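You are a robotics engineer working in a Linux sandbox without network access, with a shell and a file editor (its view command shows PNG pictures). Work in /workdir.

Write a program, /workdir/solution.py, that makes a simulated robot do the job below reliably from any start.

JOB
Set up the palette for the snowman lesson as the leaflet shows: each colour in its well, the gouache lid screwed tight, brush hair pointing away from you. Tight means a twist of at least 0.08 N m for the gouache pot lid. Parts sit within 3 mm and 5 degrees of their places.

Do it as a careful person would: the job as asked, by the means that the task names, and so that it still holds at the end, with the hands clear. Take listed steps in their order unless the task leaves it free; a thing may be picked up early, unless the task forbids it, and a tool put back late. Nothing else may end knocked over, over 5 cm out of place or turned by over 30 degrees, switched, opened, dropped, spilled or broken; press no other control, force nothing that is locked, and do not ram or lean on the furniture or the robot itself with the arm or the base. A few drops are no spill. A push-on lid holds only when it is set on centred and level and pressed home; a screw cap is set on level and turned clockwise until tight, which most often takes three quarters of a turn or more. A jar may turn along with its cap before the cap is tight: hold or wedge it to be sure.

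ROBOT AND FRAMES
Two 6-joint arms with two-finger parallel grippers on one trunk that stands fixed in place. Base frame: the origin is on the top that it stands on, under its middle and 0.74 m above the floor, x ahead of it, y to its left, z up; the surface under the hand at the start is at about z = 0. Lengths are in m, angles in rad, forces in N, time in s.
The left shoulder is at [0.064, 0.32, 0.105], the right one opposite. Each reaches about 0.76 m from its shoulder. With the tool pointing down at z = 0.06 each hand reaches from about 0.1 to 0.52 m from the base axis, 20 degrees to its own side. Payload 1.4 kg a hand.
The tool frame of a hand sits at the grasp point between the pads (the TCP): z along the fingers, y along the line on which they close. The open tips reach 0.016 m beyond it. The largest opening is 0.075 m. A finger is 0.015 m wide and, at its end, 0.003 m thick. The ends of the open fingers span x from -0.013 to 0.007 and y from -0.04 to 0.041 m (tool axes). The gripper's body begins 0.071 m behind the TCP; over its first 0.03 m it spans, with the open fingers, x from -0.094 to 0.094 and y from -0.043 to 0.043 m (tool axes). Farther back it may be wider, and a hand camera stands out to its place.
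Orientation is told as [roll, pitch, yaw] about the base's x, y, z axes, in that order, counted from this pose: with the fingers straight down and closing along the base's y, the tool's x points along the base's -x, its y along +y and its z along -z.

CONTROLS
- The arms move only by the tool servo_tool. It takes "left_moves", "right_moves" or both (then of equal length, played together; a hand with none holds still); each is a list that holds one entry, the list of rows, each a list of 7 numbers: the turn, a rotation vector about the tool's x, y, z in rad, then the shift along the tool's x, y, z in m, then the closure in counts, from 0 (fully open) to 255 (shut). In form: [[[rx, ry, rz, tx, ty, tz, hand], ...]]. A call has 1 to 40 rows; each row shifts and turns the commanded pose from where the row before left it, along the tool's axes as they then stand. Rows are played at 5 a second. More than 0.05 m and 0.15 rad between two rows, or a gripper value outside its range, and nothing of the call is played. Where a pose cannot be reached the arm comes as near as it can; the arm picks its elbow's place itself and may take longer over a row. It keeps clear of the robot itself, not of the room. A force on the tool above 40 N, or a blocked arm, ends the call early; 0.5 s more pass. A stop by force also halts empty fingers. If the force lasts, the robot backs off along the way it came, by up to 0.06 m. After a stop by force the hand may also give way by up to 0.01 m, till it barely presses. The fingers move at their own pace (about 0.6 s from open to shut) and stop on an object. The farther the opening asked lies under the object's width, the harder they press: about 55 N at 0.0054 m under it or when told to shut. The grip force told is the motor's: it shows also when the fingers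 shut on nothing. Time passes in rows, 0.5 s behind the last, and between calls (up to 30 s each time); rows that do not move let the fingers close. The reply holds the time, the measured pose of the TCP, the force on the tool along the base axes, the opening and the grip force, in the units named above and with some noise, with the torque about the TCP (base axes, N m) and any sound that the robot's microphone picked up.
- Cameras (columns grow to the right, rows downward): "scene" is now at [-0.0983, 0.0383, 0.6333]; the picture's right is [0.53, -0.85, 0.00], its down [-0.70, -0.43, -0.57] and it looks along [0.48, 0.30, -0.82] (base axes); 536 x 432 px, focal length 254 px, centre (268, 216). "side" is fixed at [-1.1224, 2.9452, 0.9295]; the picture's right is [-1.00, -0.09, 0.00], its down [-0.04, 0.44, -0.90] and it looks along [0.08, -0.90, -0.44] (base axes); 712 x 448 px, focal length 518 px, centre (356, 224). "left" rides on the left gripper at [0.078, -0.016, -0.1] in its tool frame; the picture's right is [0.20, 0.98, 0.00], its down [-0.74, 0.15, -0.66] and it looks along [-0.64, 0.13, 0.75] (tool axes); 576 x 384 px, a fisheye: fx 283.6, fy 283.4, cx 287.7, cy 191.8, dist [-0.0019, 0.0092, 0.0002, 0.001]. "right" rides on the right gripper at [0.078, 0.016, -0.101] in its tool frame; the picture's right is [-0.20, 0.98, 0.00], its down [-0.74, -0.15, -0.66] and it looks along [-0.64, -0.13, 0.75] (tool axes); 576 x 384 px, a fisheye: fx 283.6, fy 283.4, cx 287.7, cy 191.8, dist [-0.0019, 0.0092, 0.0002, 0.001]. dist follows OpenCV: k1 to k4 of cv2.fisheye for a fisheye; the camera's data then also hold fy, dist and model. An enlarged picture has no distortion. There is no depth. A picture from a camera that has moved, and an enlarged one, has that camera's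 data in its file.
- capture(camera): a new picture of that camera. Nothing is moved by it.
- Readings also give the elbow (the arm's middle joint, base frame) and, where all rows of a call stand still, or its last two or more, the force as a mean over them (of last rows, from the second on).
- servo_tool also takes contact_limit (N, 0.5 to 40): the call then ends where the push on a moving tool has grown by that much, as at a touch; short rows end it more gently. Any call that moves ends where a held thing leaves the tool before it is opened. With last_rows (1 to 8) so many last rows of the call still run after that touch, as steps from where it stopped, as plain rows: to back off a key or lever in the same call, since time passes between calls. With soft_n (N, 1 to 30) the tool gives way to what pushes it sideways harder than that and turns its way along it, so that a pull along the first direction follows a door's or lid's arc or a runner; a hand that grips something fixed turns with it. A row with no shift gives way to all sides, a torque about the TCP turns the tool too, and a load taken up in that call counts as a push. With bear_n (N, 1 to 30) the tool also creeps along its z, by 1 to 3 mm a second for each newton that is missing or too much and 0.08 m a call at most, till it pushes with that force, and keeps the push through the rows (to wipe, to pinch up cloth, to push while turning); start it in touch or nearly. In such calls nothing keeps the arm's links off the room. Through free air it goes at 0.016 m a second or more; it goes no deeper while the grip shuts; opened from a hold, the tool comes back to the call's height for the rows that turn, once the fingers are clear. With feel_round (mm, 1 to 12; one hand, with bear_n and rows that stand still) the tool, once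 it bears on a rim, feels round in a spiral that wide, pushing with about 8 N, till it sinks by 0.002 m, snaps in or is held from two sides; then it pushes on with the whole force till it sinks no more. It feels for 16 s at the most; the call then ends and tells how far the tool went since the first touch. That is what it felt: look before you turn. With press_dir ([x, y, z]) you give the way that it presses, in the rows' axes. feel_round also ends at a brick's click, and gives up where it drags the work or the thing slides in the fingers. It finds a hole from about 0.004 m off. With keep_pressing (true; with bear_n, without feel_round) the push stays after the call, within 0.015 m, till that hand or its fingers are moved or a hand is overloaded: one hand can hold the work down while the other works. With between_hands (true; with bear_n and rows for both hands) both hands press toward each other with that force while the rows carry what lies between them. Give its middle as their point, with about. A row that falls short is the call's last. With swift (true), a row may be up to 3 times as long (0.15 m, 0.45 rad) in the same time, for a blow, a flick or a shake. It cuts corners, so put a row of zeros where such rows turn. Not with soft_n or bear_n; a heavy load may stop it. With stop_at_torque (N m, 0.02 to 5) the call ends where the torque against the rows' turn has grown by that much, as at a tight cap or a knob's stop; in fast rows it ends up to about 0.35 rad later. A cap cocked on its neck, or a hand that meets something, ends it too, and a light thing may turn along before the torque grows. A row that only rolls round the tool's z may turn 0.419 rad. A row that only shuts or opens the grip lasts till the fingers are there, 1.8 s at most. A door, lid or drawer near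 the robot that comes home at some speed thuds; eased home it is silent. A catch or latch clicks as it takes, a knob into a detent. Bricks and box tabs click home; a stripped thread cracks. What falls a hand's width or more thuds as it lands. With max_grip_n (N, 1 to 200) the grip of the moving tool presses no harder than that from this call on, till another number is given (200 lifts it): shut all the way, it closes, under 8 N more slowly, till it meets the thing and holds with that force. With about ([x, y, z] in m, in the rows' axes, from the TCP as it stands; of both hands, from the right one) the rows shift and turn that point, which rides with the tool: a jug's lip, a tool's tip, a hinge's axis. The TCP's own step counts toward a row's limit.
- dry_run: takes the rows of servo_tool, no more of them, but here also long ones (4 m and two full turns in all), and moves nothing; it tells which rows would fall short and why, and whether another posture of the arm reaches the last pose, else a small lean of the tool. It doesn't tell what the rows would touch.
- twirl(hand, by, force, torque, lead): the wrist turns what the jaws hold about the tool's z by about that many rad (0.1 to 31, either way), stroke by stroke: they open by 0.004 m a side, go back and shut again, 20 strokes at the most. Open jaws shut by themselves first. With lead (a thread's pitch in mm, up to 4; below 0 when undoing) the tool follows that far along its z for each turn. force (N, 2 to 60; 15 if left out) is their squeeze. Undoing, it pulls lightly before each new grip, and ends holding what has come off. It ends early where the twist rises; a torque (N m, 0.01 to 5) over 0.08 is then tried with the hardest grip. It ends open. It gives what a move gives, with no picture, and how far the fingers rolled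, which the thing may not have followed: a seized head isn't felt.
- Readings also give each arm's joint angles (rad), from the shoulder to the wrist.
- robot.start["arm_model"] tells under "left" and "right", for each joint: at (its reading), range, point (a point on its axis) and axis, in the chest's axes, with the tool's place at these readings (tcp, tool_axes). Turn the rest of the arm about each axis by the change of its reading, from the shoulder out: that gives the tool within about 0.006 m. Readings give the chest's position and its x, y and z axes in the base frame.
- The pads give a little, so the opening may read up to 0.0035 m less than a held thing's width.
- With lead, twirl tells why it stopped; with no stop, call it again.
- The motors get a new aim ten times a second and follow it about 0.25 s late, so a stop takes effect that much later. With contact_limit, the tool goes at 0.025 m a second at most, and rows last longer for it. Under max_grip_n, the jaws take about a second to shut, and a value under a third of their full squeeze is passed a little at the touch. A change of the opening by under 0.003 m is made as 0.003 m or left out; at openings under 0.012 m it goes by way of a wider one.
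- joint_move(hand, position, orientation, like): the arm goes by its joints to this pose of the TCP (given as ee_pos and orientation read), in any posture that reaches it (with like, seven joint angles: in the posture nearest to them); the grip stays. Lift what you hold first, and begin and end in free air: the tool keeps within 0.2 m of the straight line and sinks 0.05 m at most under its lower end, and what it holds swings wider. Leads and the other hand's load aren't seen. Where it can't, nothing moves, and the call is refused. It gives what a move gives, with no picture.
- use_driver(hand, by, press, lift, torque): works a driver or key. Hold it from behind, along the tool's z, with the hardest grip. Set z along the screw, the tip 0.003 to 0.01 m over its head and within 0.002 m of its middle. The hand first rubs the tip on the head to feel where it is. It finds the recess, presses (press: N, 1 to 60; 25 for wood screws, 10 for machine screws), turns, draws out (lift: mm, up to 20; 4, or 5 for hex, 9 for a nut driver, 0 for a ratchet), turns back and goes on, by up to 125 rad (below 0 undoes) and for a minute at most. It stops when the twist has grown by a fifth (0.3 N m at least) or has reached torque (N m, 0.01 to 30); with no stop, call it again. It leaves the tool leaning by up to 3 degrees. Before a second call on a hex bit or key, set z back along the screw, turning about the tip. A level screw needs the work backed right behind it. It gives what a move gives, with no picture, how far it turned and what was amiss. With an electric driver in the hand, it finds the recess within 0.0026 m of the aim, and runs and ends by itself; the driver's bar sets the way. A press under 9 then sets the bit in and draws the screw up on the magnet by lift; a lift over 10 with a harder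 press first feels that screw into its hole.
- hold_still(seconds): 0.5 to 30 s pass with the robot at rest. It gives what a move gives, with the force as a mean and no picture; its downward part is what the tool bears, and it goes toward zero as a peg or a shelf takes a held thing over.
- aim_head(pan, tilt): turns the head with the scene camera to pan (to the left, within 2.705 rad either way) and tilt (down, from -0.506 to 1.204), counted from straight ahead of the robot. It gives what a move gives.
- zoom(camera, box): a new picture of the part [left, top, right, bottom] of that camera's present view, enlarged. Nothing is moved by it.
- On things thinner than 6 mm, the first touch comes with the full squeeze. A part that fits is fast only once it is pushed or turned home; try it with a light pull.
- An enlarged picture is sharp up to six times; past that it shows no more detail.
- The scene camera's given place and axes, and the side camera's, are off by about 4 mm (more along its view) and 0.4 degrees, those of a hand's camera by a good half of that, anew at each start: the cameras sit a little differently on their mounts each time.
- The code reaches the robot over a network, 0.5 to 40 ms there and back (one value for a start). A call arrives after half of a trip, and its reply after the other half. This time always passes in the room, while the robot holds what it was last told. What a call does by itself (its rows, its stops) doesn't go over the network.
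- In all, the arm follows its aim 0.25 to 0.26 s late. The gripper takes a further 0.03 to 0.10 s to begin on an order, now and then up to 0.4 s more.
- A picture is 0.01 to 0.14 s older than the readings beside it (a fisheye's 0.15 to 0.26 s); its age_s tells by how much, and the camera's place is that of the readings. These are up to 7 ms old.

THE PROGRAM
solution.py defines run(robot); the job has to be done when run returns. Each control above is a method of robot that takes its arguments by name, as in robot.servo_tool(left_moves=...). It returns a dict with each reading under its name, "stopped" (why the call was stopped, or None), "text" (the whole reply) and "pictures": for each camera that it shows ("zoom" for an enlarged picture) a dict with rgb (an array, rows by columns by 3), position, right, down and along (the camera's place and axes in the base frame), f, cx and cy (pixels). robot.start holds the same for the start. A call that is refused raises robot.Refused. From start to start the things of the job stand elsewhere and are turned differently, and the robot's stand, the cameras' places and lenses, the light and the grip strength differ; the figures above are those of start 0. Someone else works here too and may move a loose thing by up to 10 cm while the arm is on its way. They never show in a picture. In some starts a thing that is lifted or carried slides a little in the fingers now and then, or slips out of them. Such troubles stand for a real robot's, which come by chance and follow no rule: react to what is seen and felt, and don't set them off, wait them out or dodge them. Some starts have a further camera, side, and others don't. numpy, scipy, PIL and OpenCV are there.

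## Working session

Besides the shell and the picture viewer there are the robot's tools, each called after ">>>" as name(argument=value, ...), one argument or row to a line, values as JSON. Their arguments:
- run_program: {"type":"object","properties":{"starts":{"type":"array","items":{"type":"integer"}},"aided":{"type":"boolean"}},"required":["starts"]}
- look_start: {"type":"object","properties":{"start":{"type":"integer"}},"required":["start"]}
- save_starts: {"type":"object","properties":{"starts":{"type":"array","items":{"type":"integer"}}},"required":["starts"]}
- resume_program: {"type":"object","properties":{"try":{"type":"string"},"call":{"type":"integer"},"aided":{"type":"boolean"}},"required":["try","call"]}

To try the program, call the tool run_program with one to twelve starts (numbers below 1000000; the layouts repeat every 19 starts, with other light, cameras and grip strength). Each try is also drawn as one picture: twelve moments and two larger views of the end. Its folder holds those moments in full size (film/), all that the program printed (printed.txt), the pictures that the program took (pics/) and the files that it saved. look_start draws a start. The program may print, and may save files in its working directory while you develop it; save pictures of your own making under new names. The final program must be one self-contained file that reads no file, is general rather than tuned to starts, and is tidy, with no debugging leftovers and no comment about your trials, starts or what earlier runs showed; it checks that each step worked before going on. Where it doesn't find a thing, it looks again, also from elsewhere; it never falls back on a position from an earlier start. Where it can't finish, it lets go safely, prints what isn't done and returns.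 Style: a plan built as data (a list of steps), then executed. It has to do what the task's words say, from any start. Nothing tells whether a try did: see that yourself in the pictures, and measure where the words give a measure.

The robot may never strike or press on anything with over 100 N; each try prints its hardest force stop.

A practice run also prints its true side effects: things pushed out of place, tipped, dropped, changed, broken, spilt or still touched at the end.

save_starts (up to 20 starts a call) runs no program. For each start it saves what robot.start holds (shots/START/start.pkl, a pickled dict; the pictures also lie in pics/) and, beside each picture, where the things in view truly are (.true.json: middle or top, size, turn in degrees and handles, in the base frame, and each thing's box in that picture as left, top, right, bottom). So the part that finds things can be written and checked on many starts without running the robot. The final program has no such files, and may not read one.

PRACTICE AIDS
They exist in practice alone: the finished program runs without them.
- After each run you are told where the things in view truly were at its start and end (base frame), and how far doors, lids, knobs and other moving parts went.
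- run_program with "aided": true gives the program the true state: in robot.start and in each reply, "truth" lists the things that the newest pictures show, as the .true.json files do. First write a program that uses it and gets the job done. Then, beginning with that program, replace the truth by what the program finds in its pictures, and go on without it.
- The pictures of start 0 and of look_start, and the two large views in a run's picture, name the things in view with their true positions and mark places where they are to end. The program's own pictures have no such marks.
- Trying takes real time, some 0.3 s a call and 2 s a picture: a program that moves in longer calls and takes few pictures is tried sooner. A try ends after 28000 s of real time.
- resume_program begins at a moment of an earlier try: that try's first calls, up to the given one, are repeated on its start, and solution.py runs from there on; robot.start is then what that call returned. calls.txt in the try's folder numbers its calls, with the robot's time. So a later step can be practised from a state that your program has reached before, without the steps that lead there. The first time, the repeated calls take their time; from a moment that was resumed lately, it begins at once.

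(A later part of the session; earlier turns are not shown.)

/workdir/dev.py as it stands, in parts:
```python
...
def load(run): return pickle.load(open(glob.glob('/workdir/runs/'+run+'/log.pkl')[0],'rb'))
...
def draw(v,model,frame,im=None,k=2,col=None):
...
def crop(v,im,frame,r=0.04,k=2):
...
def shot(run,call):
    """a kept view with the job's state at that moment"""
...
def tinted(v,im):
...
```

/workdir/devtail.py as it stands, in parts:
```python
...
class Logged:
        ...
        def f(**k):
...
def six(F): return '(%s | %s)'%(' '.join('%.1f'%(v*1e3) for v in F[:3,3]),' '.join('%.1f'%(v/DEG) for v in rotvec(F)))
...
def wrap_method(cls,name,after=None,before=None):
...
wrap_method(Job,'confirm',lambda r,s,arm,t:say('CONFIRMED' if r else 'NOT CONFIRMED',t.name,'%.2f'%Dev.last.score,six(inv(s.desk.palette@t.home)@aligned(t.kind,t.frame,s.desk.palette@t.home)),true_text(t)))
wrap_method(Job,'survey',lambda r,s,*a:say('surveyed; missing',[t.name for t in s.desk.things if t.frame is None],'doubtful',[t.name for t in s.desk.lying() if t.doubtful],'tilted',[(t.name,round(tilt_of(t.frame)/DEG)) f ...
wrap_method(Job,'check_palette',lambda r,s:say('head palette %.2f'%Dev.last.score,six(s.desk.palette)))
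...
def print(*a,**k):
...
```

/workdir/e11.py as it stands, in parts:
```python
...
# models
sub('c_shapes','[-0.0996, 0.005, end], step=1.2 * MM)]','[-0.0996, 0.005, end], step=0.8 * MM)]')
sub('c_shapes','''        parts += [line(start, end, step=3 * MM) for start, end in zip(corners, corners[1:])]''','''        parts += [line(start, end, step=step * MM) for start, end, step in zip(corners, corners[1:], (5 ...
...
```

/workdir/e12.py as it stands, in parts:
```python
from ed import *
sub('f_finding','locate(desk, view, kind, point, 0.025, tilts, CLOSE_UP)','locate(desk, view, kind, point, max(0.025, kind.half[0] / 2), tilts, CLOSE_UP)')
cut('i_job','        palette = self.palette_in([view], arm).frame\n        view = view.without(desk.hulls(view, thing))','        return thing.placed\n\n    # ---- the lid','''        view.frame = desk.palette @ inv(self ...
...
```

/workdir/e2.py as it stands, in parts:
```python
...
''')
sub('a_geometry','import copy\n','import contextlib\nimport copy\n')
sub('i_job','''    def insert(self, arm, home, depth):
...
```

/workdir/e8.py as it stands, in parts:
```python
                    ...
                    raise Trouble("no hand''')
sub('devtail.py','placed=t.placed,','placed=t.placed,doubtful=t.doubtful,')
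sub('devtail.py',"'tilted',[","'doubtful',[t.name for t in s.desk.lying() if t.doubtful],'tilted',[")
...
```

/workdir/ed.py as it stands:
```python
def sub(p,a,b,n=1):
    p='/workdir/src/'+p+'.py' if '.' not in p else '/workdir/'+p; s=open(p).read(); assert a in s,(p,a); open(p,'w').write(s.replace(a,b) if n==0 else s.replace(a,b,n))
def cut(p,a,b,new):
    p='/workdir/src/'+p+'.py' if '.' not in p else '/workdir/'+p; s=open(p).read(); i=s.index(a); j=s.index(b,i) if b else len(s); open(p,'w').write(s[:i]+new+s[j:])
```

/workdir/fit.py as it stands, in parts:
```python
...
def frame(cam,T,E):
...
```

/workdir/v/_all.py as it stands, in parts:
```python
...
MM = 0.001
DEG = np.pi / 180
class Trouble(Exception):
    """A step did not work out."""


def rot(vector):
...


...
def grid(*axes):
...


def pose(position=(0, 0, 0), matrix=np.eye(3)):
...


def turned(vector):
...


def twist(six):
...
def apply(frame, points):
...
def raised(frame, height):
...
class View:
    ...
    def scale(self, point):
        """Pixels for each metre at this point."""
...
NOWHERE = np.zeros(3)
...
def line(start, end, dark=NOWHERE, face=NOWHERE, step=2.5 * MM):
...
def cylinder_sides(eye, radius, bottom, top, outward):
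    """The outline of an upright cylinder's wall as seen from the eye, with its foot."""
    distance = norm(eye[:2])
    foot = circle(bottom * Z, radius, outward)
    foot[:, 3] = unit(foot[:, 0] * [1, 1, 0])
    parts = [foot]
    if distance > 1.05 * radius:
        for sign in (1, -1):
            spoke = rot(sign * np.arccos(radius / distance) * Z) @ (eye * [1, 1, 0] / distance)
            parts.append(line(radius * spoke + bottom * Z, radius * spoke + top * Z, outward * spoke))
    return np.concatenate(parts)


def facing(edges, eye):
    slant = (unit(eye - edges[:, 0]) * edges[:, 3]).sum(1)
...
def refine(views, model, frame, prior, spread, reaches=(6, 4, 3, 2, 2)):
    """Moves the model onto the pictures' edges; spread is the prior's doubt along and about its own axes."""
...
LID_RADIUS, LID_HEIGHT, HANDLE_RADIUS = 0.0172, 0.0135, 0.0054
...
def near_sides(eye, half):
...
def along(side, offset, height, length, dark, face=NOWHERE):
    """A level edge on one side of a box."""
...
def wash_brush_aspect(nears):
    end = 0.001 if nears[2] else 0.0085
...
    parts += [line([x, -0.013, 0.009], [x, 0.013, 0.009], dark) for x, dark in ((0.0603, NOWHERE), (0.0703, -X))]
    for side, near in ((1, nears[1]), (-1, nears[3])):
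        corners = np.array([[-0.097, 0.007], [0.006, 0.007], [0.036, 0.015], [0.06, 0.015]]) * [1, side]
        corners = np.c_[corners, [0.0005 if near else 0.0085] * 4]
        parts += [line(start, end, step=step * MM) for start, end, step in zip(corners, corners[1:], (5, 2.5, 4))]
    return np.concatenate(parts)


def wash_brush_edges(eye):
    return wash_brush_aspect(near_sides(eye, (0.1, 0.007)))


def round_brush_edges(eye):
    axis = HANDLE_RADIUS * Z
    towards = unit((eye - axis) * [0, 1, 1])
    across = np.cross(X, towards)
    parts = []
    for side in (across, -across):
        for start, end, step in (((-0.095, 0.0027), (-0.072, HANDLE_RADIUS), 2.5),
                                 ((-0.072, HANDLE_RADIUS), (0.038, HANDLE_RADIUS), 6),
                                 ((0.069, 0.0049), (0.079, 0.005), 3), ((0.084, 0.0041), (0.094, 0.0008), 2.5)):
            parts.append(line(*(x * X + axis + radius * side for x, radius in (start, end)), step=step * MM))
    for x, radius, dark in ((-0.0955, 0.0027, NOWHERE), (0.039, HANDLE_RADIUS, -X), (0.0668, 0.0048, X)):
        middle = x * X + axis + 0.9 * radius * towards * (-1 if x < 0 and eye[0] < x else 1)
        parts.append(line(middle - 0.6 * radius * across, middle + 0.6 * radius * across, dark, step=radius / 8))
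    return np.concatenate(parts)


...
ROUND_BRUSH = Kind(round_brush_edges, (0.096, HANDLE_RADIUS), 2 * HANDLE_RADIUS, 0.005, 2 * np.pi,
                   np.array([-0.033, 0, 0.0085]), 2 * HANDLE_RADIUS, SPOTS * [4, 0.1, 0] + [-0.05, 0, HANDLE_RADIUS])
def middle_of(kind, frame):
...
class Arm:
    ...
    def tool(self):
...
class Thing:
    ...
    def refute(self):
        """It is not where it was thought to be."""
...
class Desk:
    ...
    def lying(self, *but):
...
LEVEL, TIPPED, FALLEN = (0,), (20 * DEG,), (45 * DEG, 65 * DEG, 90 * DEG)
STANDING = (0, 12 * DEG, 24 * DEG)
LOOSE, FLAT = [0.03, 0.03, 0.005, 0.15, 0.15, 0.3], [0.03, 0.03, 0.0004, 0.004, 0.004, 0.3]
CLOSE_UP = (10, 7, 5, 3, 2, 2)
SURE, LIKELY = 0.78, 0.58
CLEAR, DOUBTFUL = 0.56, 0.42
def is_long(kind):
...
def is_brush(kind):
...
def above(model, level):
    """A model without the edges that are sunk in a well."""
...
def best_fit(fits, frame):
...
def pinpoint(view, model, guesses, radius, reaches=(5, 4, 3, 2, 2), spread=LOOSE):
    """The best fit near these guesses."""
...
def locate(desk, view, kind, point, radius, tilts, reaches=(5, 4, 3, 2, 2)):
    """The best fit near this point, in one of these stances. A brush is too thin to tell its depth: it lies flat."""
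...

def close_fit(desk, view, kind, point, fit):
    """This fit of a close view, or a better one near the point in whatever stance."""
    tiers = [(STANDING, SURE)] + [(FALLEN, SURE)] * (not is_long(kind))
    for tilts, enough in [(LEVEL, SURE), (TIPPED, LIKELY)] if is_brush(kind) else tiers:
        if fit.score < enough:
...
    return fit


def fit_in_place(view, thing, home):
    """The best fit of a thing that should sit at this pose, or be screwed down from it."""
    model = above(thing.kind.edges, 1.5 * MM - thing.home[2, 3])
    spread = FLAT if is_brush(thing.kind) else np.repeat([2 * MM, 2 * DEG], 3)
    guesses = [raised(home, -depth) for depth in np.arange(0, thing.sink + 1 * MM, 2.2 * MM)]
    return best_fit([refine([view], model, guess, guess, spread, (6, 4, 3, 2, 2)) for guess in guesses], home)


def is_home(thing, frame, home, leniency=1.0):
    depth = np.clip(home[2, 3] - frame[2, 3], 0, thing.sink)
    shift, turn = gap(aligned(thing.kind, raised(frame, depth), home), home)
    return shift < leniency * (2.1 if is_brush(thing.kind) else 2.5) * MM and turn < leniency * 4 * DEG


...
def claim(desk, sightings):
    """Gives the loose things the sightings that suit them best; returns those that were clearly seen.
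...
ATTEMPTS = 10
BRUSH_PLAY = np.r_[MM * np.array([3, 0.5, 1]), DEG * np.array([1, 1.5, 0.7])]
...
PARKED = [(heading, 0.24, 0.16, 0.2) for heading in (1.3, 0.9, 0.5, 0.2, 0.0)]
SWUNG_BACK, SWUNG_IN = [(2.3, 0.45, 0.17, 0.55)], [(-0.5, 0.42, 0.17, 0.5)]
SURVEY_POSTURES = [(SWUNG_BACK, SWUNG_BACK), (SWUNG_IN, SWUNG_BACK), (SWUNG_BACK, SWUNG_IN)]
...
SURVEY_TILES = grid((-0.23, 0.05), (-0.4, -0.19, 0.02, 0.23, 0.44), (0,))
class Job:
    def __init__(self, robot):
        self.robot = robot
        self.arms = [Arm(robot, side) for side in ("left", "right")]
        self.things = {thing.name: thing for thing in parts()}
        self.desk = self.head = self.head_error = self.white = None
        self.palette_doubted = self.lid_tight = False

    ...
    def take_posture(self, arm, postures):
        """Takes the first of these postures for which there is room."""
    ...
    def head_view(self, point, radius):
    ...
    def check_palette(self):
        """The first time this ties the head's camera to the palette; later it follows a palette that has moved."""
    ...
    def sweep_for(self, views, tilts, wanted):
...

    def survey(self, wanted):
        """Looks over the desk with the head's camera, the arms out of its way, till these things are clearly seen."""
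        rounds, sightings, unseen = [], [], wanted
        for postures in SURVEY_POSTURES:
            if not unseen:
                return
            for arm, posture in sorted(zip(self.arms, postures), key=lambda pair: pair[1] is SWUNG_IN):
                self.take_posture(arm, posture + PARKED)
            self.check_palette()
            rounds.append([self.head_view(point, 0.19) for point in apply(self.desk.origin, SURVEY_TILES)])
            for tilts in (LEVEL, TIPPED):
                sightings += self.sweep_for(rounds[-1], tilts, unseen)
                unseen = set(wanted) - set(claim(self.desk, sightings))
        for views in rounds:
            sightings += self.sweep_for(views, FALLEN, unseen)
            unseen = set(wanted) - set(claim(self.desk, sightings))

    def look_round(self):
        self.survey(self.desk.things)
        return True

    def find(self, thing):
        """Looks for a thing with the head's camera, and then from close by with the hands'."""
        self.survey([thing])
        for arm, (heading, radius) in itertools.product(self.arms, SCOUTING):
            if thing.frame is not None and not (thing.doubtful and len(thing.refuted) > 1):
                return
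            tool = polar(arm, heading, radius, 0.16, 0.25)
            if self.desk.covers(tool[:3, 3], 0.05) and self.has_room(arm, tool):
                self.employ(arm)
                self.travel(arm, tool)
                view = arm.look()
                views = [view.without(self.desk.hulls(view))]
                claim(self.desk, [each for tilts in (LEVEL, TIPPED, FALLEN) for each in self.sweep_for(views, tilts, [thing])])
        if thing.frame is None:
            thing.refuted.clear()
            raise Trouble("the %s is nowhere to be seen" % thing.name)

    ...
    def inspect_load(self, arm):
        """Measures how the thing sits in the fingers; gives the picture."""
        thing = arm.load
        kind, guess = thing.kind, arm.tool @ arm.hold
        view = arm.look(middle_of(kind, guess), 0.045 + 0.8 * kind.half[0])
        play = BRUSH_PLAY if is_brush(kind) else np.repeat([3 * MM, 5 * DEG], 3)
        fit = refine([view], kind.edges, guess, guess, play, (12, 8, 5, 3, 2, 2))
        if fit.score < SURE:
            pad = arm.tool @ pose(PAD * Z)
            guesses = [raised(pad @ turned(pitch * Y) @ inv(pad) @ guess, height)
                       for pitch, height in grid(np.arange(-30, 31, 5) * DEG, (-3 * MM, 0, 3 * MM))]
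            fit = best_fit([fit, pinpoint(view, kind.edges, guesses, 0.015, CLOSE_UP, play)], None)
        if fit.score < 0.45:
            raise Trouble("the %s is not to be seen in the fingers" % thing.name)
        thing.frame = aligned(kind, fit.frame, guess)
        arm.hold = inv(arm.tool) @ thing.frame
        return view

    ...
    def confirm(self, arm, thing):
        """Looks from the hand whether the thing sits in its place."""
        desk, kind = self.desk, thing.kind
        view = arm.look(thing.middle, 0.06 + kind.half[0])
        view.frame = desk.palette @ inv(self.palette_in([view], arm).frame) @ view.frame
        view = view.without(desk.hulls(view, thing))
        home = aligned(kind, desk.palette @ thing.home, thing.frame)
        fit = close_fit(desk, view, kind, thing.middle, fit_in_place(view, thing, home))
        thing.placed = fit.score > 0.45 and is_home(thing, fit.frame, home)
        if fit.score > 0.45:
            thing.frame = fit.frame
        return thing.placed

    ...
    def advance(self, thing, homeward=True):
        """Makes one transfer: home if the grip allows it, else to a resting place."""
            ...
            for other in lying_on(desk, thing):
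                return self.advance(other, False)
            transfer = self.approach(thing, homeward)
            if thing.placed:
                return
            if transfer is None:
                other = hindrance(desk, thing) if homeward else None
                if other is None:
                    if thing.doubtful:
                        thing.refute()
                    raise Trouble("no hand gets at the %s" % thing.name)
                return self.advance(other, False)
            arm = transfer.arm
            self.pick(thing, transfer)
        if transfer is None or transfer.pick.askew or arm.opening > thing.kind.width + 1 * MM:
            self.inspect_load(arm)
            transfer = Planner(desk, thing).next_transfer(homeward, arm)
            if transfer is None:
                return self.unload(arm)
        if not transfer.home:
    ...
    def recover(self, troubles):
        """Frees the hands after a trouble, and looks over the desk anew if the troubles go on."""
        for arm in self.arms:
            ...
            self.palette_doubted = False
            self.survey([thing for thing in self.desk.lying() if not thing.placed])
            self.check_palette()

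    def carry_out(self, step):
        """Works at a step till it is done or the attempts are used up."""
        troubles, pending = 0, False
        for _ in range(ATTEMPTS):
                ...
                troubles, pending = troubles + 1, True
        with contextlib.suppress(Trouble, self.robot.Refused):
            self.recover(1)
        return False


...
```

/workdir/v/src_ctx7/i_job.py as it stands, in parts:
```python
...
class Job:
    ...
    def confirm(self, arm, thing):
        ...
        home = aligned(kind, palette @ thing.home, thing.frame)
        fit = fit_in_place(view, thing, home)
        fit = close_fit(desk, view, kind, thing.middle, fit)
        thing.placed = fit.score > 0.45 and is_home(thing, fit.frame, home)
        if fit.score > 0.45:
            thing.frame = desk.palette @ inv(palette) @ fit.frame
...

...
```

View /workdir/v/a.png

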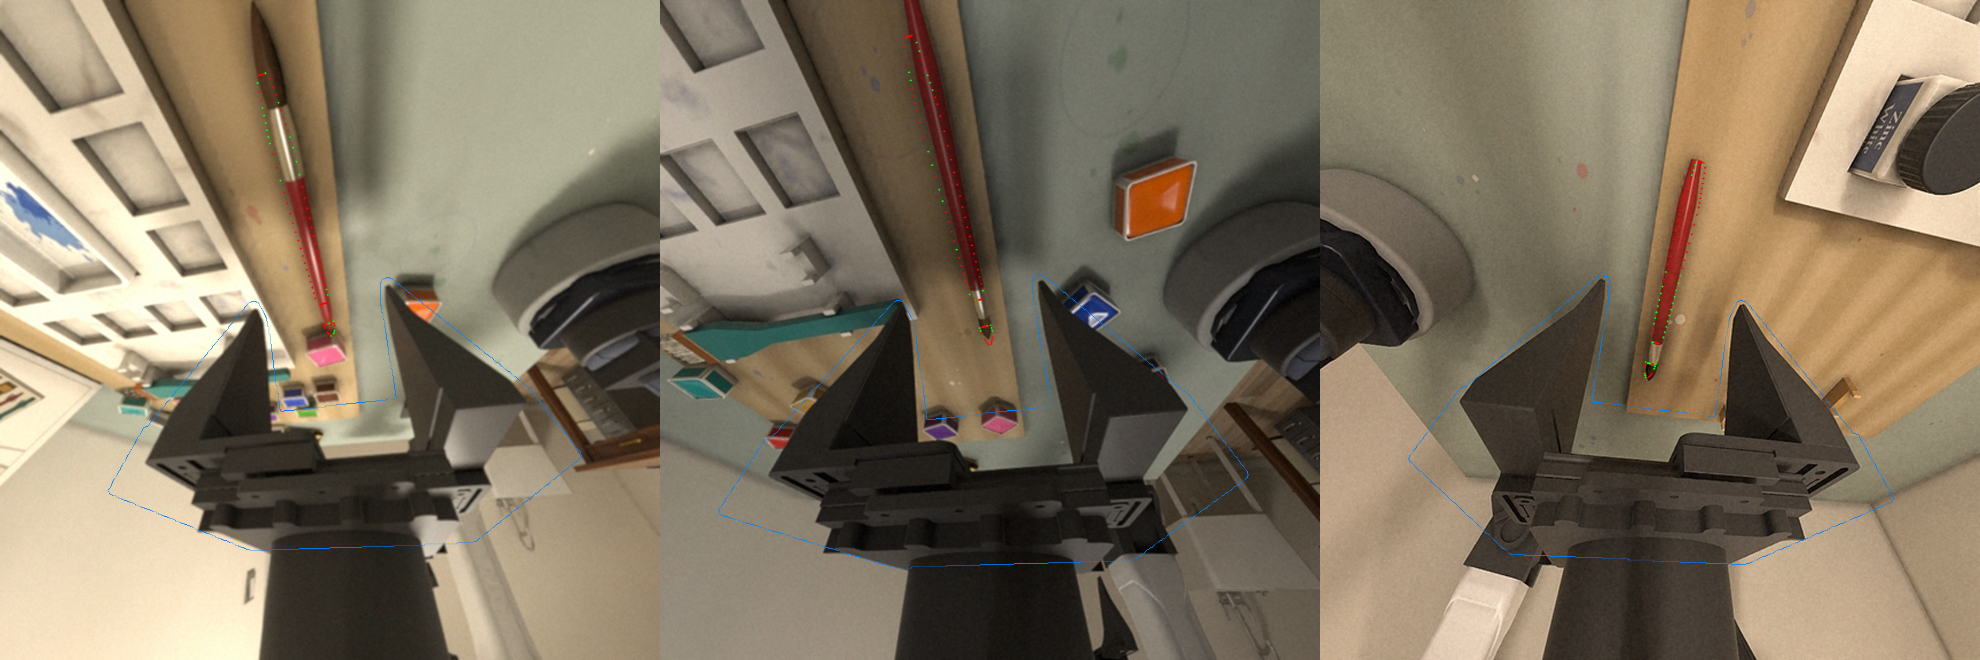

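```bash
cd /workdir && export OMP_NUM_THREADS=1 && cat > e13.py <<'E'
from ed import *
sub('f_finding','[0.03, 0.03, 0.0004, 0.004, 0.004, 0.3]','[0.03, 0.03, 0.001, 0.01, 0.01, 0.3]')
cut('f_finding','def close_fit','def is_home','''def close_fit(desk, view, kind, point, fit):
    """This fit of a close view, or a better one near the point in whatever stance."""
    for tilts in [LEVEL, LEVEL, LEVEL, TIPPED] if is_long(kind) else [STANDING, FALLEN]:
        if fit.score < (LIKELY if is_brush(kind) and tilts == TIPPED else SURE):
            fit = best_fit([fit, locate(desk, view, kind, point, max(0.025, kind.half[0] / 2), tilts, CLOSE_UP)], None)
            point = middle_of(kind, fit.frame) if is_long(kind) and fit.score > DOUBTFUL else point
    return fit


def fit_in_place(view, thing, home):
    """The best fit of a thing that should sit at this pose; a lid may be screwed down from it, a brush slid along."""
    model, spread = above(thing.kind.edges, 1.5 * MM - thing.home[2, 3]), np.repeat([2 * MM, 2 * DEG], 3)
    guesses = [raised(home, -depth) for depth in np.arange(0, thing.sink + 1 * MM, 2.2 * MM)]
    if is_brush(thing.kind):
        guesses, spread = [home @ pose(shift * MM * X) for shift in range(-15, 16, 3)], 0.3 * np.array(FLAT)
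    return best_fit([refine([view], model, guess, guess, spread, (6, 4, 3, 2, 2)) for guess in guesses], home)


''')
sub('i_job','''        fit = close_fit(desk, view, kind, thing.middle, fit_in_place(view, thing, home))
''','''        fit = fit_in_place(view, thing, home)
        if fit.score < LIKELY or not is_brush(kind):
            fit = close_fit(desk, view, kind, thing.middle, fit)
''')
E
python e13.py; python t56.py "wash brush" 019_start2 019_start4 019_start7 019_start12 ;python t56.py "round brush" 019_start2 019_start4 019_start7 019_start12
```

```text
019_start2 181 exam  0.86/1.00 0.3s (1.4 -1.4 -0.0 | -0.0 -0.1 -0.1)
019_start2 198 CONF True 0.71/1.00 0.1s (0.4 -0.3 -0.0 | -0.0 -0.0 0.1)
019_start4 170 exam  0.90/1.00 0.2s (1.5 -3.1 0.8 | -0.0 -0.3 -0.3)
019_start4 187 CONF True 0.91/1.00 0.1s (0.7 -0.1 0.1 | -0.0 -0.0 0.3)
019_start7 337 exam  0.85/1.00 0.2s (0.4 -4.0 0.7 | -0.0 -0.5 -0.2)
019_start7 354 CONF False 0.78/1.00 0.1s (0.7 -0.4 0.0 | 0.0 -0.0 -0.2)
019_start12 1080 exam  0.87/1.00 0.2s (0.9 -1.9 0.3 | -0.0 -0.3 -0.1)
019_start12 1097 NOT True 0.72/1.00 0.1s (0.8 0.2 0.0 | -0.0 -0.0 -0.4)
019_start12 1100 exam  0.87/1.00 0.2s (2.2 1.3 -0.1 | -0.1 0.0 -0.3)
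019_start12 1121 exam  0.78/1.00 0.3s (1.4 -1.0 -0.4 | -0.1 0.1 -0.1)
019_start12 1140 NOT False 0.81/1.00 0.1s (2.2 -0.7 -0.1 | 0.0 0.0 -1.3)
019_start12 1158 exam  0.85/1.00 0.2s (-0.3 -1.9 0.7 | -0.0 -0.1 -0.5)
019_start12 1175 NOT False 0.80/1.00 0.1s (1.6 -0.2 -0.1 | 0.0 0.0 -0.3)
019_start12 1178 NOT False 0.89/1.00 0.1s (0.6 -0.0 0.1 | 0.0 -0.0 -0.1)
019_start12 1187 NOT False 0.81/1.00 0.1s (1.3 -0.2 -0.0 | -0.0 -0.0 -0.4)
019_start12 1211 exam  0.86/1.00 0.2s (0.7 -0.2 -0.5 | 0.0 0.3 0.3)
019_start12 1233 NOT False 0.84/1.00 0.1s (0.4 -0.7 0.0 | -0.0 -0.0 -0.5)
019_start12 1236 exam  0.83/1.00 0.2s (1.0 -0.2 0.3 | 0.0 -0.1 -0.2)
019_start12 1244 exam  0.85/1.00 0.2s (0.4 0.1 0.2 | -0.0 0.0 0.0)
019_start12 1261 NOT False 0.81/1.00 0.1s (1.6 -0.2 -0.1 | 0.0 0.0 0.1)
019_start12 1282 NOT False 0.85/1.00 0.1s (0.3 -0.3 0.0 | -0.0 -0.0 0.2)
019_start12 1300 CONF False 0.86/1.00 0.1s (0.7 0.1 0.0 | 0.0 -0.0 0.3)
019_start2 200 exam  0.84/1.00 0.3s (3.2 -551.3 -14.2 | 0.0 -0.0 -0.1)
019_start2 221 NOT False 0.85/1.00 0.1s (-2.8 -0.2 0.1 | -0.0 -0.1 0.1)
019_start2 225 exam  0.80/1.00 0.3s (-3.3 -0.7 -0.0 | -0.0 0.0 -0.1)
019_start2 246 NOT False 0.90/1.00 0.1s (-5.8 -0.3 0.1 | 0.0 -0.0 -0.1)
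019_start2 264 exam  0.88/1.00 0.4s (-7.0 -1.1 0.9 | -0.0 -0.2 -0.1)
019_start2 296 exam  0.60/0.89 0.5s (-148.2 -103.2 -28.6 | 0.0 0.0 -89.4)
019_start2 314 exam  0.67/1.00 0.5s (-149.7 -25.5 -28.1 | 0.3 -0.3 90.8)
019_start2 335 exam  0.59/1.00 0.5s (-148.9 -67.7 -28.4 | 0.1 -0.1 90.5)
019_start2 371 exam  0.61/1.00 0.5s (-148.7 -56.6 -29.1 | -0.2 0.2 91.1)
019_start4 189 exam  0.80/1.00 0.3s (8.0 -551.1 -13.2 | 0.0 -0.5 0.3)
019_start4 245 exam  0.83/1.00 0.3s (-152.9 -413.6 -27.4 | -0.3 -0.3 -89.8)
019_start7 357 exam  0.92/1.00 0.3s (-3.3 -552.2 -14.3 | -0.0 0.1 -0.1)
019_start7 376 exam  0.84/1.00 0.3s (-56.8 -370.3 -27.8 | 0.0 -0.2 0.7)
019_start12 1303 exam  0.85/1.00 0.3s (4.0 -551.1 -13.4 | 0.0 -0.3 -0.1)
019_start12 1335 exam  0.90/0.91 0.4s (-150.2 12.3 -28.2 | 0.1 -0.1 89.8)
019_start12 1353 exam  0.90/0.91 0.4s (-149.9 12.3 -28.2 | 0.1 -0.1 89.7)
019_start12 2213 exam  0.81/1.00 0.4s (-150.6 13.0 -28.3 | 0.1 -0.1 89.9)
019_start12 2231 exam  0.95/1.00 0.3s (-150.2 12.0 -28.3 | 0.0 -0.0 89.8)
```

```bash
cd /workdir && export OMP_NUM_THREADS=1 && cat > e14.py <<'E'
from ed import *
sub('f_finding','''        guesses, spread = [home @ pose(shift * MM * X) for shift in range(-15, 16, 3)], 0.3 * np.array(FLAT)
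''','''        guesses = [home @ pose(shift * MM * X, rot(yaw * Z)) for shift, yaw in grid(range(-15, 16, 3), (0, np.pi))]
        spread = 0.3 * np.array(FLAT)
''')
sub('f_finding','a lid may be screwed down from it, a brush slid along."""','a lid may be screwed down, a brush slid or reversed."""')
sub('a_geometry','''    """A step did not work out."""
''','''    """A step did not work out; it uses up this many of the step's attempts."""

    def __init__(self, words, attempts=1):
        super().__init__(words)
        self.attempts = attempts
''')
sub('i_job','raise Trouble("the %s is nowhere to be seen" % thing.name)','raise Trouble("the %s is nowhere to be seen" % thing.name, ATTEMPTS // 2)')
cut('i_job','    def survey(self, wanted)','    def look_round','''    def survey(self, wanted, thorough=True):
        """Looks over the desk with the head's camera, the arms out of its way, till these things are clearly seen."""
        rounds, sightings, unseen = [], [], wanted
        for postures in SURVEY_POSTURES if thorough else SURVEY_POSTURES[:1]:
            if not unseen:
                return
            for arm, posture in sorted(zip(self.arms, postures), key=lambda pair: pair[1] is SWUNG_IN):
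                self.take_posture(arm, posture + PARKED)
            self.check_palette()
            rounds.append([self.head_view(point, 0.19) for point in apply(self.desk.origin, SURVEY_TILES)])
            for tilts in (LEVEL, TIPPED):
                sightings += self.sweep_for(rounds[-1], tilts, unseen)
                unseen = set(wanted) - set(claim(self.desk, sightings))
        for views in rounds * thorough:
            sightings += self.sweep_for(views, FALLEN, unseen)
            unseen = set(wanted) - set(claim(self.desk, sightings))

''')
sub('i_job','self.survey([thing for thing in self.desk.lying() if not thing.placed])','self.survey([thing for thing in self.desk.lying() if not thing.placed], False)')
sub('i_job','''                    if thing.doubtful:
                        thing.refute()
                    raise Trouble("no hand gets at the %s" % thing.name)''','''                    if thing.doubtful:
                        thing.refute()
                    thing.doubtful = self.desk_doubted = True
                    raise Trouble("no hand gets at the %s" % thing.name)''')
sub('i_job','palette_doubted','desk_doubted',0)
cut('i_job','        troubles, pending = 0, False','        with contextlib.suppress(Trouble, self.robot.Refused):\n            self.recover(1)','''        attempts, troubles, pending = 0, 0, False
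        while attempts < ATTEMPTS:
            try:
                if pending:
                    pending = False
                    self.recover(troubles)
                for arm in self.arms:
                    if arm.load is not None and (arm.load.name,) != step.arguments:
                        self.advance(arm.load, False)
                if step.action(self, *step.arguments):
                    return True
                attempts += 1
            except (Trouble, self.robot.Refused) as trouble:
                print("%s: %s" % (step.words, trouble))
                attempts, troubles, pending = attempts + getattr(trouble, "attempts", 1), troubles + 1, True
''')
sub('devtail.py',"wrap_method(Job,'survey',lambda r,s,*a:","wrap_method(Job,'survey',lambda r,s,*a,**k:")
E
python e14.py; cat t41.py; cat > t58.py <<'E'
"""in-hand brush fit from perturbed guesses"""
from h import *
rng=np.random.default_rng(0)
for run,c in(('019_start12',1091),('019_start2',192),('019_start4',181),('019_start7',348),('019_start2',207),('019_start4',196),('019_start12',1310),('019_start2',271)):
    v,job=shot(run,c); f=glob.glob('runs/%s/views/%04d_*'%(run,c))[0]; arm=job.arms['right' in f]; arm.look=lambda *a:v; t=arm.load
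    H=arm.hold
    if t.kind is ROUND_BRUSH:
        # best hold by a wide search
        fits=[pinpoint(v,t.kind.edges,[raised(arm.tool@H,z)@turned(p*Y) for p in np.arange(-8,9,2)*DEG],.02,CLOSE_UP,BRUSH_PLAY) for z in np.arange(0,.013,.002)]
        b=best_fit(fits,None); H=inv(arm.tool)@b.frame; print('  ',[round(f.score,2) for f in fits],six(inv(arm.hold)@H))
    out=[]
    for dx,dz in((0,0),(8,0),(-8,0),(4,2),(-4,-2),(0,2),(0,-2)):
        arm.hold=H@pose((dx*MM,0,dz*MM))
        try: job.inspect_load(arm); e=apply(inv(H),apply(arm.hold,(0,0,0)))*1e3; out.append('%.1f/%.1f'%(e[0],e[2]))
        except Trouble: out.append('-')
    print(run,c,t.name,out)
E
python t58.py
```

```text
# whole survey on saved tiles
from h import *
def one(run):
    G=surveys(run); job=shot(run,G[0][0])[1]; tr=start_truth(job,layout(run)); desk=job.desk; t0=time.time()
    for t in desk.things: t.frame=None
    S=[]; unseen=desk.things; rounds=[]
    for g in G:
        if unseen:
            rounds.append([shot(run,c)[0] for c in g])
            for tl in(LEVEL,TIPPED): S+=job.sweep_for(rounds[-1],tl,unseen); unseen=set(desk.things)-set(claim(desk,S))
    t1=time.time()
    for vs in rounds: S+=job.sweep_for(vs,FALLEN,unseen); unseen=set(desk.things)-set(claim(desk,S))
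    o=[]
    for t in desk.things:
        F=t.frame
        if F is None: o.append(t.name[:4]+':MISSING'); continue
        if t.name not in tr: o.append('%s:%s'%(t.name[:4],(middle_of(t.kind,F)*100).round(1))); continue
        d=norm(middle_of(t.kind,F)-middle_of(t.kind,tr[t.name])); a=gap(F if t.kind is DISH else aligned(t.kind,F,tr[t.name]),tr[t.name])[1]/DEG
        if d>.007 or a>7 or t.doubtful: o.append('%s:%s%.0fmm/%.0fdeg'%(t.name[:4],'hunch '*bool(t.doubtful),d*1e3,a))
    return '%s %d/%d %.0f+%.0fs %s'%(run,len(rounds),len(G),t1-t0,time.time()-t1,' '.join(o))
if __name__=='__main__':
    import multiprocessing as mp
    print('\n'.join(mp.Pool(2).map(one,sys.argv[1:] or RUNS,1)))
019_start12 1091 wash brush ['-0.1/0.2', '-6.7/0.4', '-8.2/0.1', '2.7/1.7', '-6.2/-1.7', '-0.2/1.8', '0.2/-1.6']
019_start2 192 wash brush ['0.3/-0.3', '0.2/-2.7', '-6.5/-0.2', '3.2/1.8', '-6.2/-2.0', '0.1/1.7', '0.7/-1.8']
019_start4 181 wash brush ['-0.3/0.0', '8.4/0.0', '-7.2/0.1', '1.6/1.8', '-3.5/-1.8', '-0.4/1.8', '-0.1/-1.8']
019_start7 348 wash brush ['1.4/0.1', '-10.2/-3.3', '-42.4/3.3', '5.8/1.8', '-4.3/-1.6', '1.9/1.9', '-0.7/-5.9']
   [np.float64(0.62), np.float64(0.5), np.float64(0.5), np.float64(0.49), np.float64(0.55), np.float64(0.55), np.float64(0.6)] (0.4 -3.8 -0.1 | -0.1 -0.2 -0.2)
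019_start2 207 round brush ['0.1/-0.1', '-14.3/3.1', '-', '2.0/1.9', '-9.1/-12.4', '-0.4/1.8', '0.5/-1.9']
   [np.float64(0.5), np.float64(0.43), np.float64(0.39), np.float64(0.38), np.float64(0.46), np.float64(0.39), np.float64(0.35)] (-3.0 5.6 -0.2 | 0.1 1.5 0.5)
019_start4 196 round brush ['2.3/0.0', '8.1/0.0', '-', '2.2/1.9', '1.1/-9.0', '1.3/2.1', '-4.5/-10.3']
   [np.float64(0.39), np.float64(0.45), np.float64(0.44), np.float64(0.49), np.float64(0.47), np.float64(0.47), np.float64(0.46)] (-15.3 -2.2 6.0 | 0.0 6.2 0.0)
019_start12 1310 round brush ['-0.0/0.1', '7.1/-0.1', '15.9/-1.0', '-', '-3.8/-6.8', '0.8/1.8', '0.3/-1.8']
   [np.float64(0.33), np.float64(0.3), np.float64(0.3), np.float64(0.24), np.float64(0.2), np.float64(0.22), np.float64(0.21)] (-26.5 2.6 0.2 | -0.0 0.0 -0.1)
019_start2 271 round brush ['-', '9.1/-0.0', '-', '-', '-', '-', '-']
```

```bash
cd /workdir && export OMP_NUM_THREADS=1 && cat > t59.py <<'E'
from h import *
ims=[]
for run,c in(('019_start12',1091),('019_start2',207),('019_start4',196),('019_start12',1310)):
    v,job=shot(run,c); f=glob.glob('runs/%s/views/%04d_*'%(run,c))[0]; arm=job.arms['right' in f]; t=arm.load
    H=arm.hold; F=arm.tool@H
    fits=[]
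    for x,z,p in grid(np.arange(-.015,.016,.003),np.arange(-.002,.013,.002) if t.kind is ROUND_BRUSH else (0,),np.arange(-6,7,3)*DEG):
        G=raised(F,z)@pose(x*X,rot(p*Y)); fits.append(refine([v],t.kind.edges,G,G,[.003,.001,.001,.02,.03,.02],(10,6,3,2)))
    b=best_fit(fits,None); print(run,c,b.score,six(inv(F)@b.frame),six(inv(arm.tool)@b.frame),v.scale(F[:3,3]),v.rgb.shape,arm.opening)
    G=b.frame@pose((-.07,0,.005)); ims.append(cv2.resize(crop(v,tinted(v,draw(v,t.kind.edges,b.frame,k=4)),G,.04,4),(500,500)))
cv2.imwrite('v/a.png',np.concatenate(ims,1))
E
python t59.py
```

```text
019_start12 1091 0.8805360475826993 (-0.1 0.1 0.2 | -0.0 0.1 0.1) (-31.2 -0.2 21.4 | -0.4 -168.9 0.6) 1405.762263789959 (576, 576, 3) 0.0134
019_start2 207 0.9492011097429169 (-7.6 -0.2 9.9 | -0.0 6.3 -0.5) (-25.1 -0.2 12.1 | 0.8 -163.7 -0.1) 1496.5868512701327 (576, 576, 3) 0.0104
019_start4 196 0.8743044244450925 (-13.5 -0.2 12.3 | 0.1 6.3 0.8) (-18.9 -0.2 13.0 | -1.0 -153.7 0.3) 1529.8122464596574 (576, 576, 3) 0.0109
019_start12 1310 0.796311039687265 (-6.5 0.1 12.2 | -0.0 6.5 -0.3) (-26.5 0.1 10.1 | 0.4 -163.5 -0.1) 1458.0985253823007 (576, 576, 3) 0.0101
```

View /workdir/v/a.png

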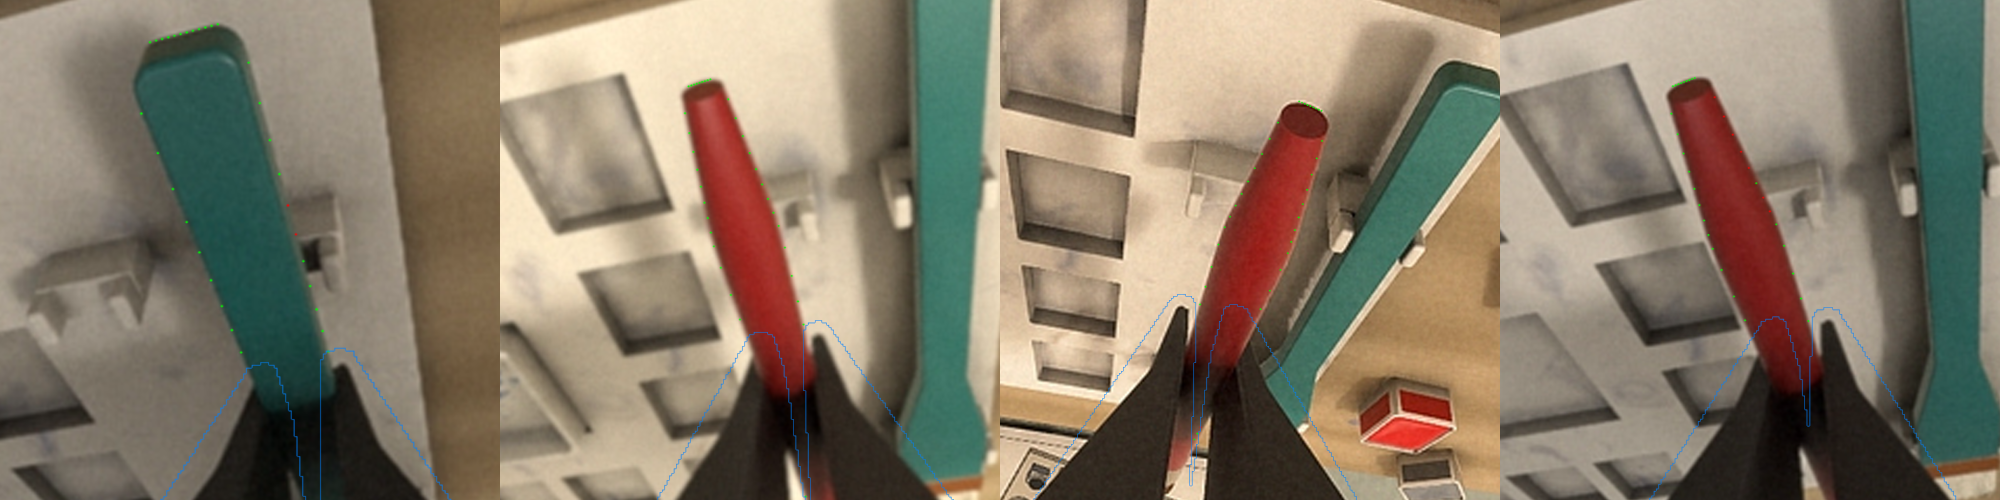

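```bash
cd /workdir && export OMP_NUM_THREADS=1 && cat > e15.py <<'E'
from ed import *
sub('c_shapes','''    end = 0.001 if nears[2] else 0.0085
    parts = [line([-0.0996, -0.005, end], [-0.0996, 0.005, end], step=0.8 * MM)]
''','''    parts = [line([-0.0996, -0.0045, level], [-0.0996, 0.0045, level], step=0.8 * MM)
             for level in [0.0085] + [0.001] * nears[2]]
''')
sub('c_shapes','near_sides(eye, (0.1, 0.007))','near_sides(eye, (0.115, 0.007))')
cut('c_shapes','    for x, radius, dark in ((-0.0955','    return np.concatenate(parts)\n\n\n# half','''    rings = [(-0.0955, 0.0027, NOWHERE), (0.039, HANDLE_RADIUS, -X), (0.0668, 0.0048, X)]
    for x, radius, dark in rings + [(-0.0955, -0.0027, NOWHERE)] * bool(eye[0] < -0.115):
        middle = x * X + axis + 0.93 * radius * towards
        parts.append(line(middle - 0.55 * radius * across, middle + 0.55 * radius * across, dark, step=abs(radius) / 8))
''')
cut('i_job','            guesses = [raised(pad @ turned(pitch','        if fit.score < 0.45:\n            raise Trouble("the %s is not to be seen in the fingers','''            guesses = [pad @ pose(MM * np.array([x, 0, z]), rot(pitch * DEG * Y)) @ inv(pad) @ guess
                       for x, z, pitch in grid(range(-12, 13, 4), range(-9, 7, 3), range(-30, 31, 5))]
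            shifted = pinpoint(view, kind.edges, guesses, 2.5 * MM, CLOSE_UP, play)
            fit = shifted if shifted.score > fit.score + 0.05 else fit
''')
E
python e15.py; cat > t58.py <<'E'
"""in-hand brush fit from perturbed guesses"""
from h import *
for run,c,fix in(('019_start12',1091,0),('019_start2',192,0),('019_start4',181,0),('019_start7',348,0),('019_start2',207,(-7.6,-.2,9.9,0,6.3,-.5)),('019_start4',196,(-13.5,-.2,12.3,0,6.3,.8)),('019_start12',1310,(-6.5,.1,12.2,0,6.5,-.3))):
    v,job=shot(run,c); f=glob.glob('runs/%s/views/%04d_*'%(run,c))[0]; arm=job.arms['right' in f]; arm.look=lambda *a:v; t=arm.load
    H=arm.hold@twist(np.r_[np.array(fix[:3])*MM,np.array(fix[3:])*DEG]) if fix else arm.hold
    out=[]; t0=time.time()
    for dx,dz in((0,0),(8,0),(-8,0),(4,2),(-4,-2),(0,2),(0,-2)):
        arm.hold=H@pose((dx*MM,0,dz*MM))
        try: job.inspect_load(arm); e=apply(inv(H),apply(arm.hold,(0,0,0)))*1e3; out.append('%.1f/%.1f(%.2f)'%(e[0],e[2],refine([v],t.kind.edges,t.frame,t.frame,[1e-5]*6,(2,)).score))
        except Trouble: out.append('-')
    print(run,c,t.name,*out,'%.1fs'%(time.time()-t0))
E
python t58.py; python t56.py "wash brush" 019_start2 019_start4 019_start7 | cut -c1-70;python t56.py "round brush" 019_start2 019_start4 019_start7| cut -c1-70
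```

```text
019_start12 1091 wash brush 0.5/0.1(0.70) -2.1/-2.2(0.61) -8.4/-0.1(0.83) 2.7/1.7(0.63) -6.2/-1.7(0.62) 0.4/1.7(0.69) 0.7/-1.6(0.67) 1.1s
019_start2 192 wash brush 0.2/-0.2(0.76) -0.2/-1.2(0.74) -8.5/-0.4(0.78) -0.2/-1.4(0.74) -6.2/-2.0(0.65) -1.0/1.8(0.73) 0.4/-2.0(0.73) 1.0s
019_start4 181 wash brush 0.7/0.2(0.95) -8.7/-16.3(0.61) -7.0/0.0(0.71) 0.7/1.8(0.96) -4.1/-1.9(0.86) 0.6/1.8(0.96) -1.0/-1.8(0.86) 0.5s
019_start7 348 wash brush 0.4/-0.1(0.74) 8.6/-0.9(0.64) -0.1/1.0(0.54) 4.2/1.8(0.70) -5.8/-1.7(0.45) -0.3/1.9(0.60) - 1.2s
019_start2 207 round brush 0.1/-0.1(0.85) 0.4/-2.0(0.83) 1.0/-3.2(0.78) 1.9/-4.7(0.78) 1.3/-3.3(0.82) -0.3/1.8(0.85) 0.3/-1.7(0.83) 1.9s
019_start4 196 round brush -0.7/0.1(0.89) 7.4/-2.9(0.52) -3.6/0.3(0.63) -0.2/-9.0(0.75) -1.4/-6.0(0.74) -1.2/1.9(0.88) -0.4/-1.6(0.87) 1.9s
019_start12 1310 round brush -0.2/0.1(0.84) 6.5/-7.6(0.49) -1.9/-0.8(0.78) -1.6/-2.2(0.76) -2.0/-1.7(0.74) -0.6/1.9(0.88) 0.3/-1.7(0.78) 2.4s
019_start2 181 exam  0.85/1.00 0.2s (1.5 -1.3 0.0 | -0.0 -0.0 -0.1)
019_start2 198 CONF True 0.71/1.00 0.1s (0.6 -0.3 -0.0 | -0.0 0.0 0.1)
019_start4 170 exam  0.90/1.00 0.2s (1.1 -3.1 1.0 | -0.0 -0.4 -0.3)
019_start4 187 CONF True 0.90/1.00 0.1s (1.5 -0.1 -0.0 | -0.0 -0.0 0.3
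019_start7 337 exam  0.85/1.00 0.3s (0.3 -4.0 0.8 | -0.0 -0.4 -0.2)
019_start7 354 CONF False 0.81/1.00 0.1s (0.7 -0.4 0.0 | 0.0 -0.0 -0.2
019_start2 200 exam  0.89/1.00 0.3s (1.4 -551.3 -13.6 | 0.0 -0.3 0.0)
019_start2 221 NOT False 0.86/1.00 0.2s (-2.7 -0.2 0.1 | -0.0 -0.1 0.1
019_start2 225 exam  0.92/1.00 0.3s (-3.9 -0.8 0.3 | -0.0 -0.0 -0.1)
019_start2 246 NOT False 0.90/1.00 0.2s (-5.8 -0.3 0.1 | 0.0 -0.0 -0.1
019_start2 264 exam  0.88/1.00 0.4s (-7.1 -1.1 0.9 | -0.0 -0.2 -0.1)
019_start2 296 exam  0.62/1.00 0.5s (-148.5 -67.9 -28.6 | 0.0 -0.0 90.
019_start2 314 exam  0.59/1.00 0.5s (-149.1 -66.4 -28.7 | -0.0 0.0 90.
019_start2 335 exam  0.58/0.96 0.5s (-148.5 -101.8 -28.5 | -0.0 -0.0 -
019_start2 371 exam  0.60/1.00 0.7s (-150.5 -77.8 -16.3 | -7.2 -7.5 -9
019_start4 189 exam  0.73/1.00 0.5s (8.1 -551.1 -13.2 | 0.0 -0.5 0.3)
019_start4 245 exam  0.72/1.00 0.5s (-152.9 -413.1 -28.1 | -0.1 -0.1 -
019_start7 357 exam  0.86/1.00 0.3s (-4.2 -552.2 -13.9 | -0.0 -0.0 -0.
019_start7 376 exam  0.83/1.00 0.3s (-57.2 -370.3 -27.7 | 0.0 -0.3 0.6
```

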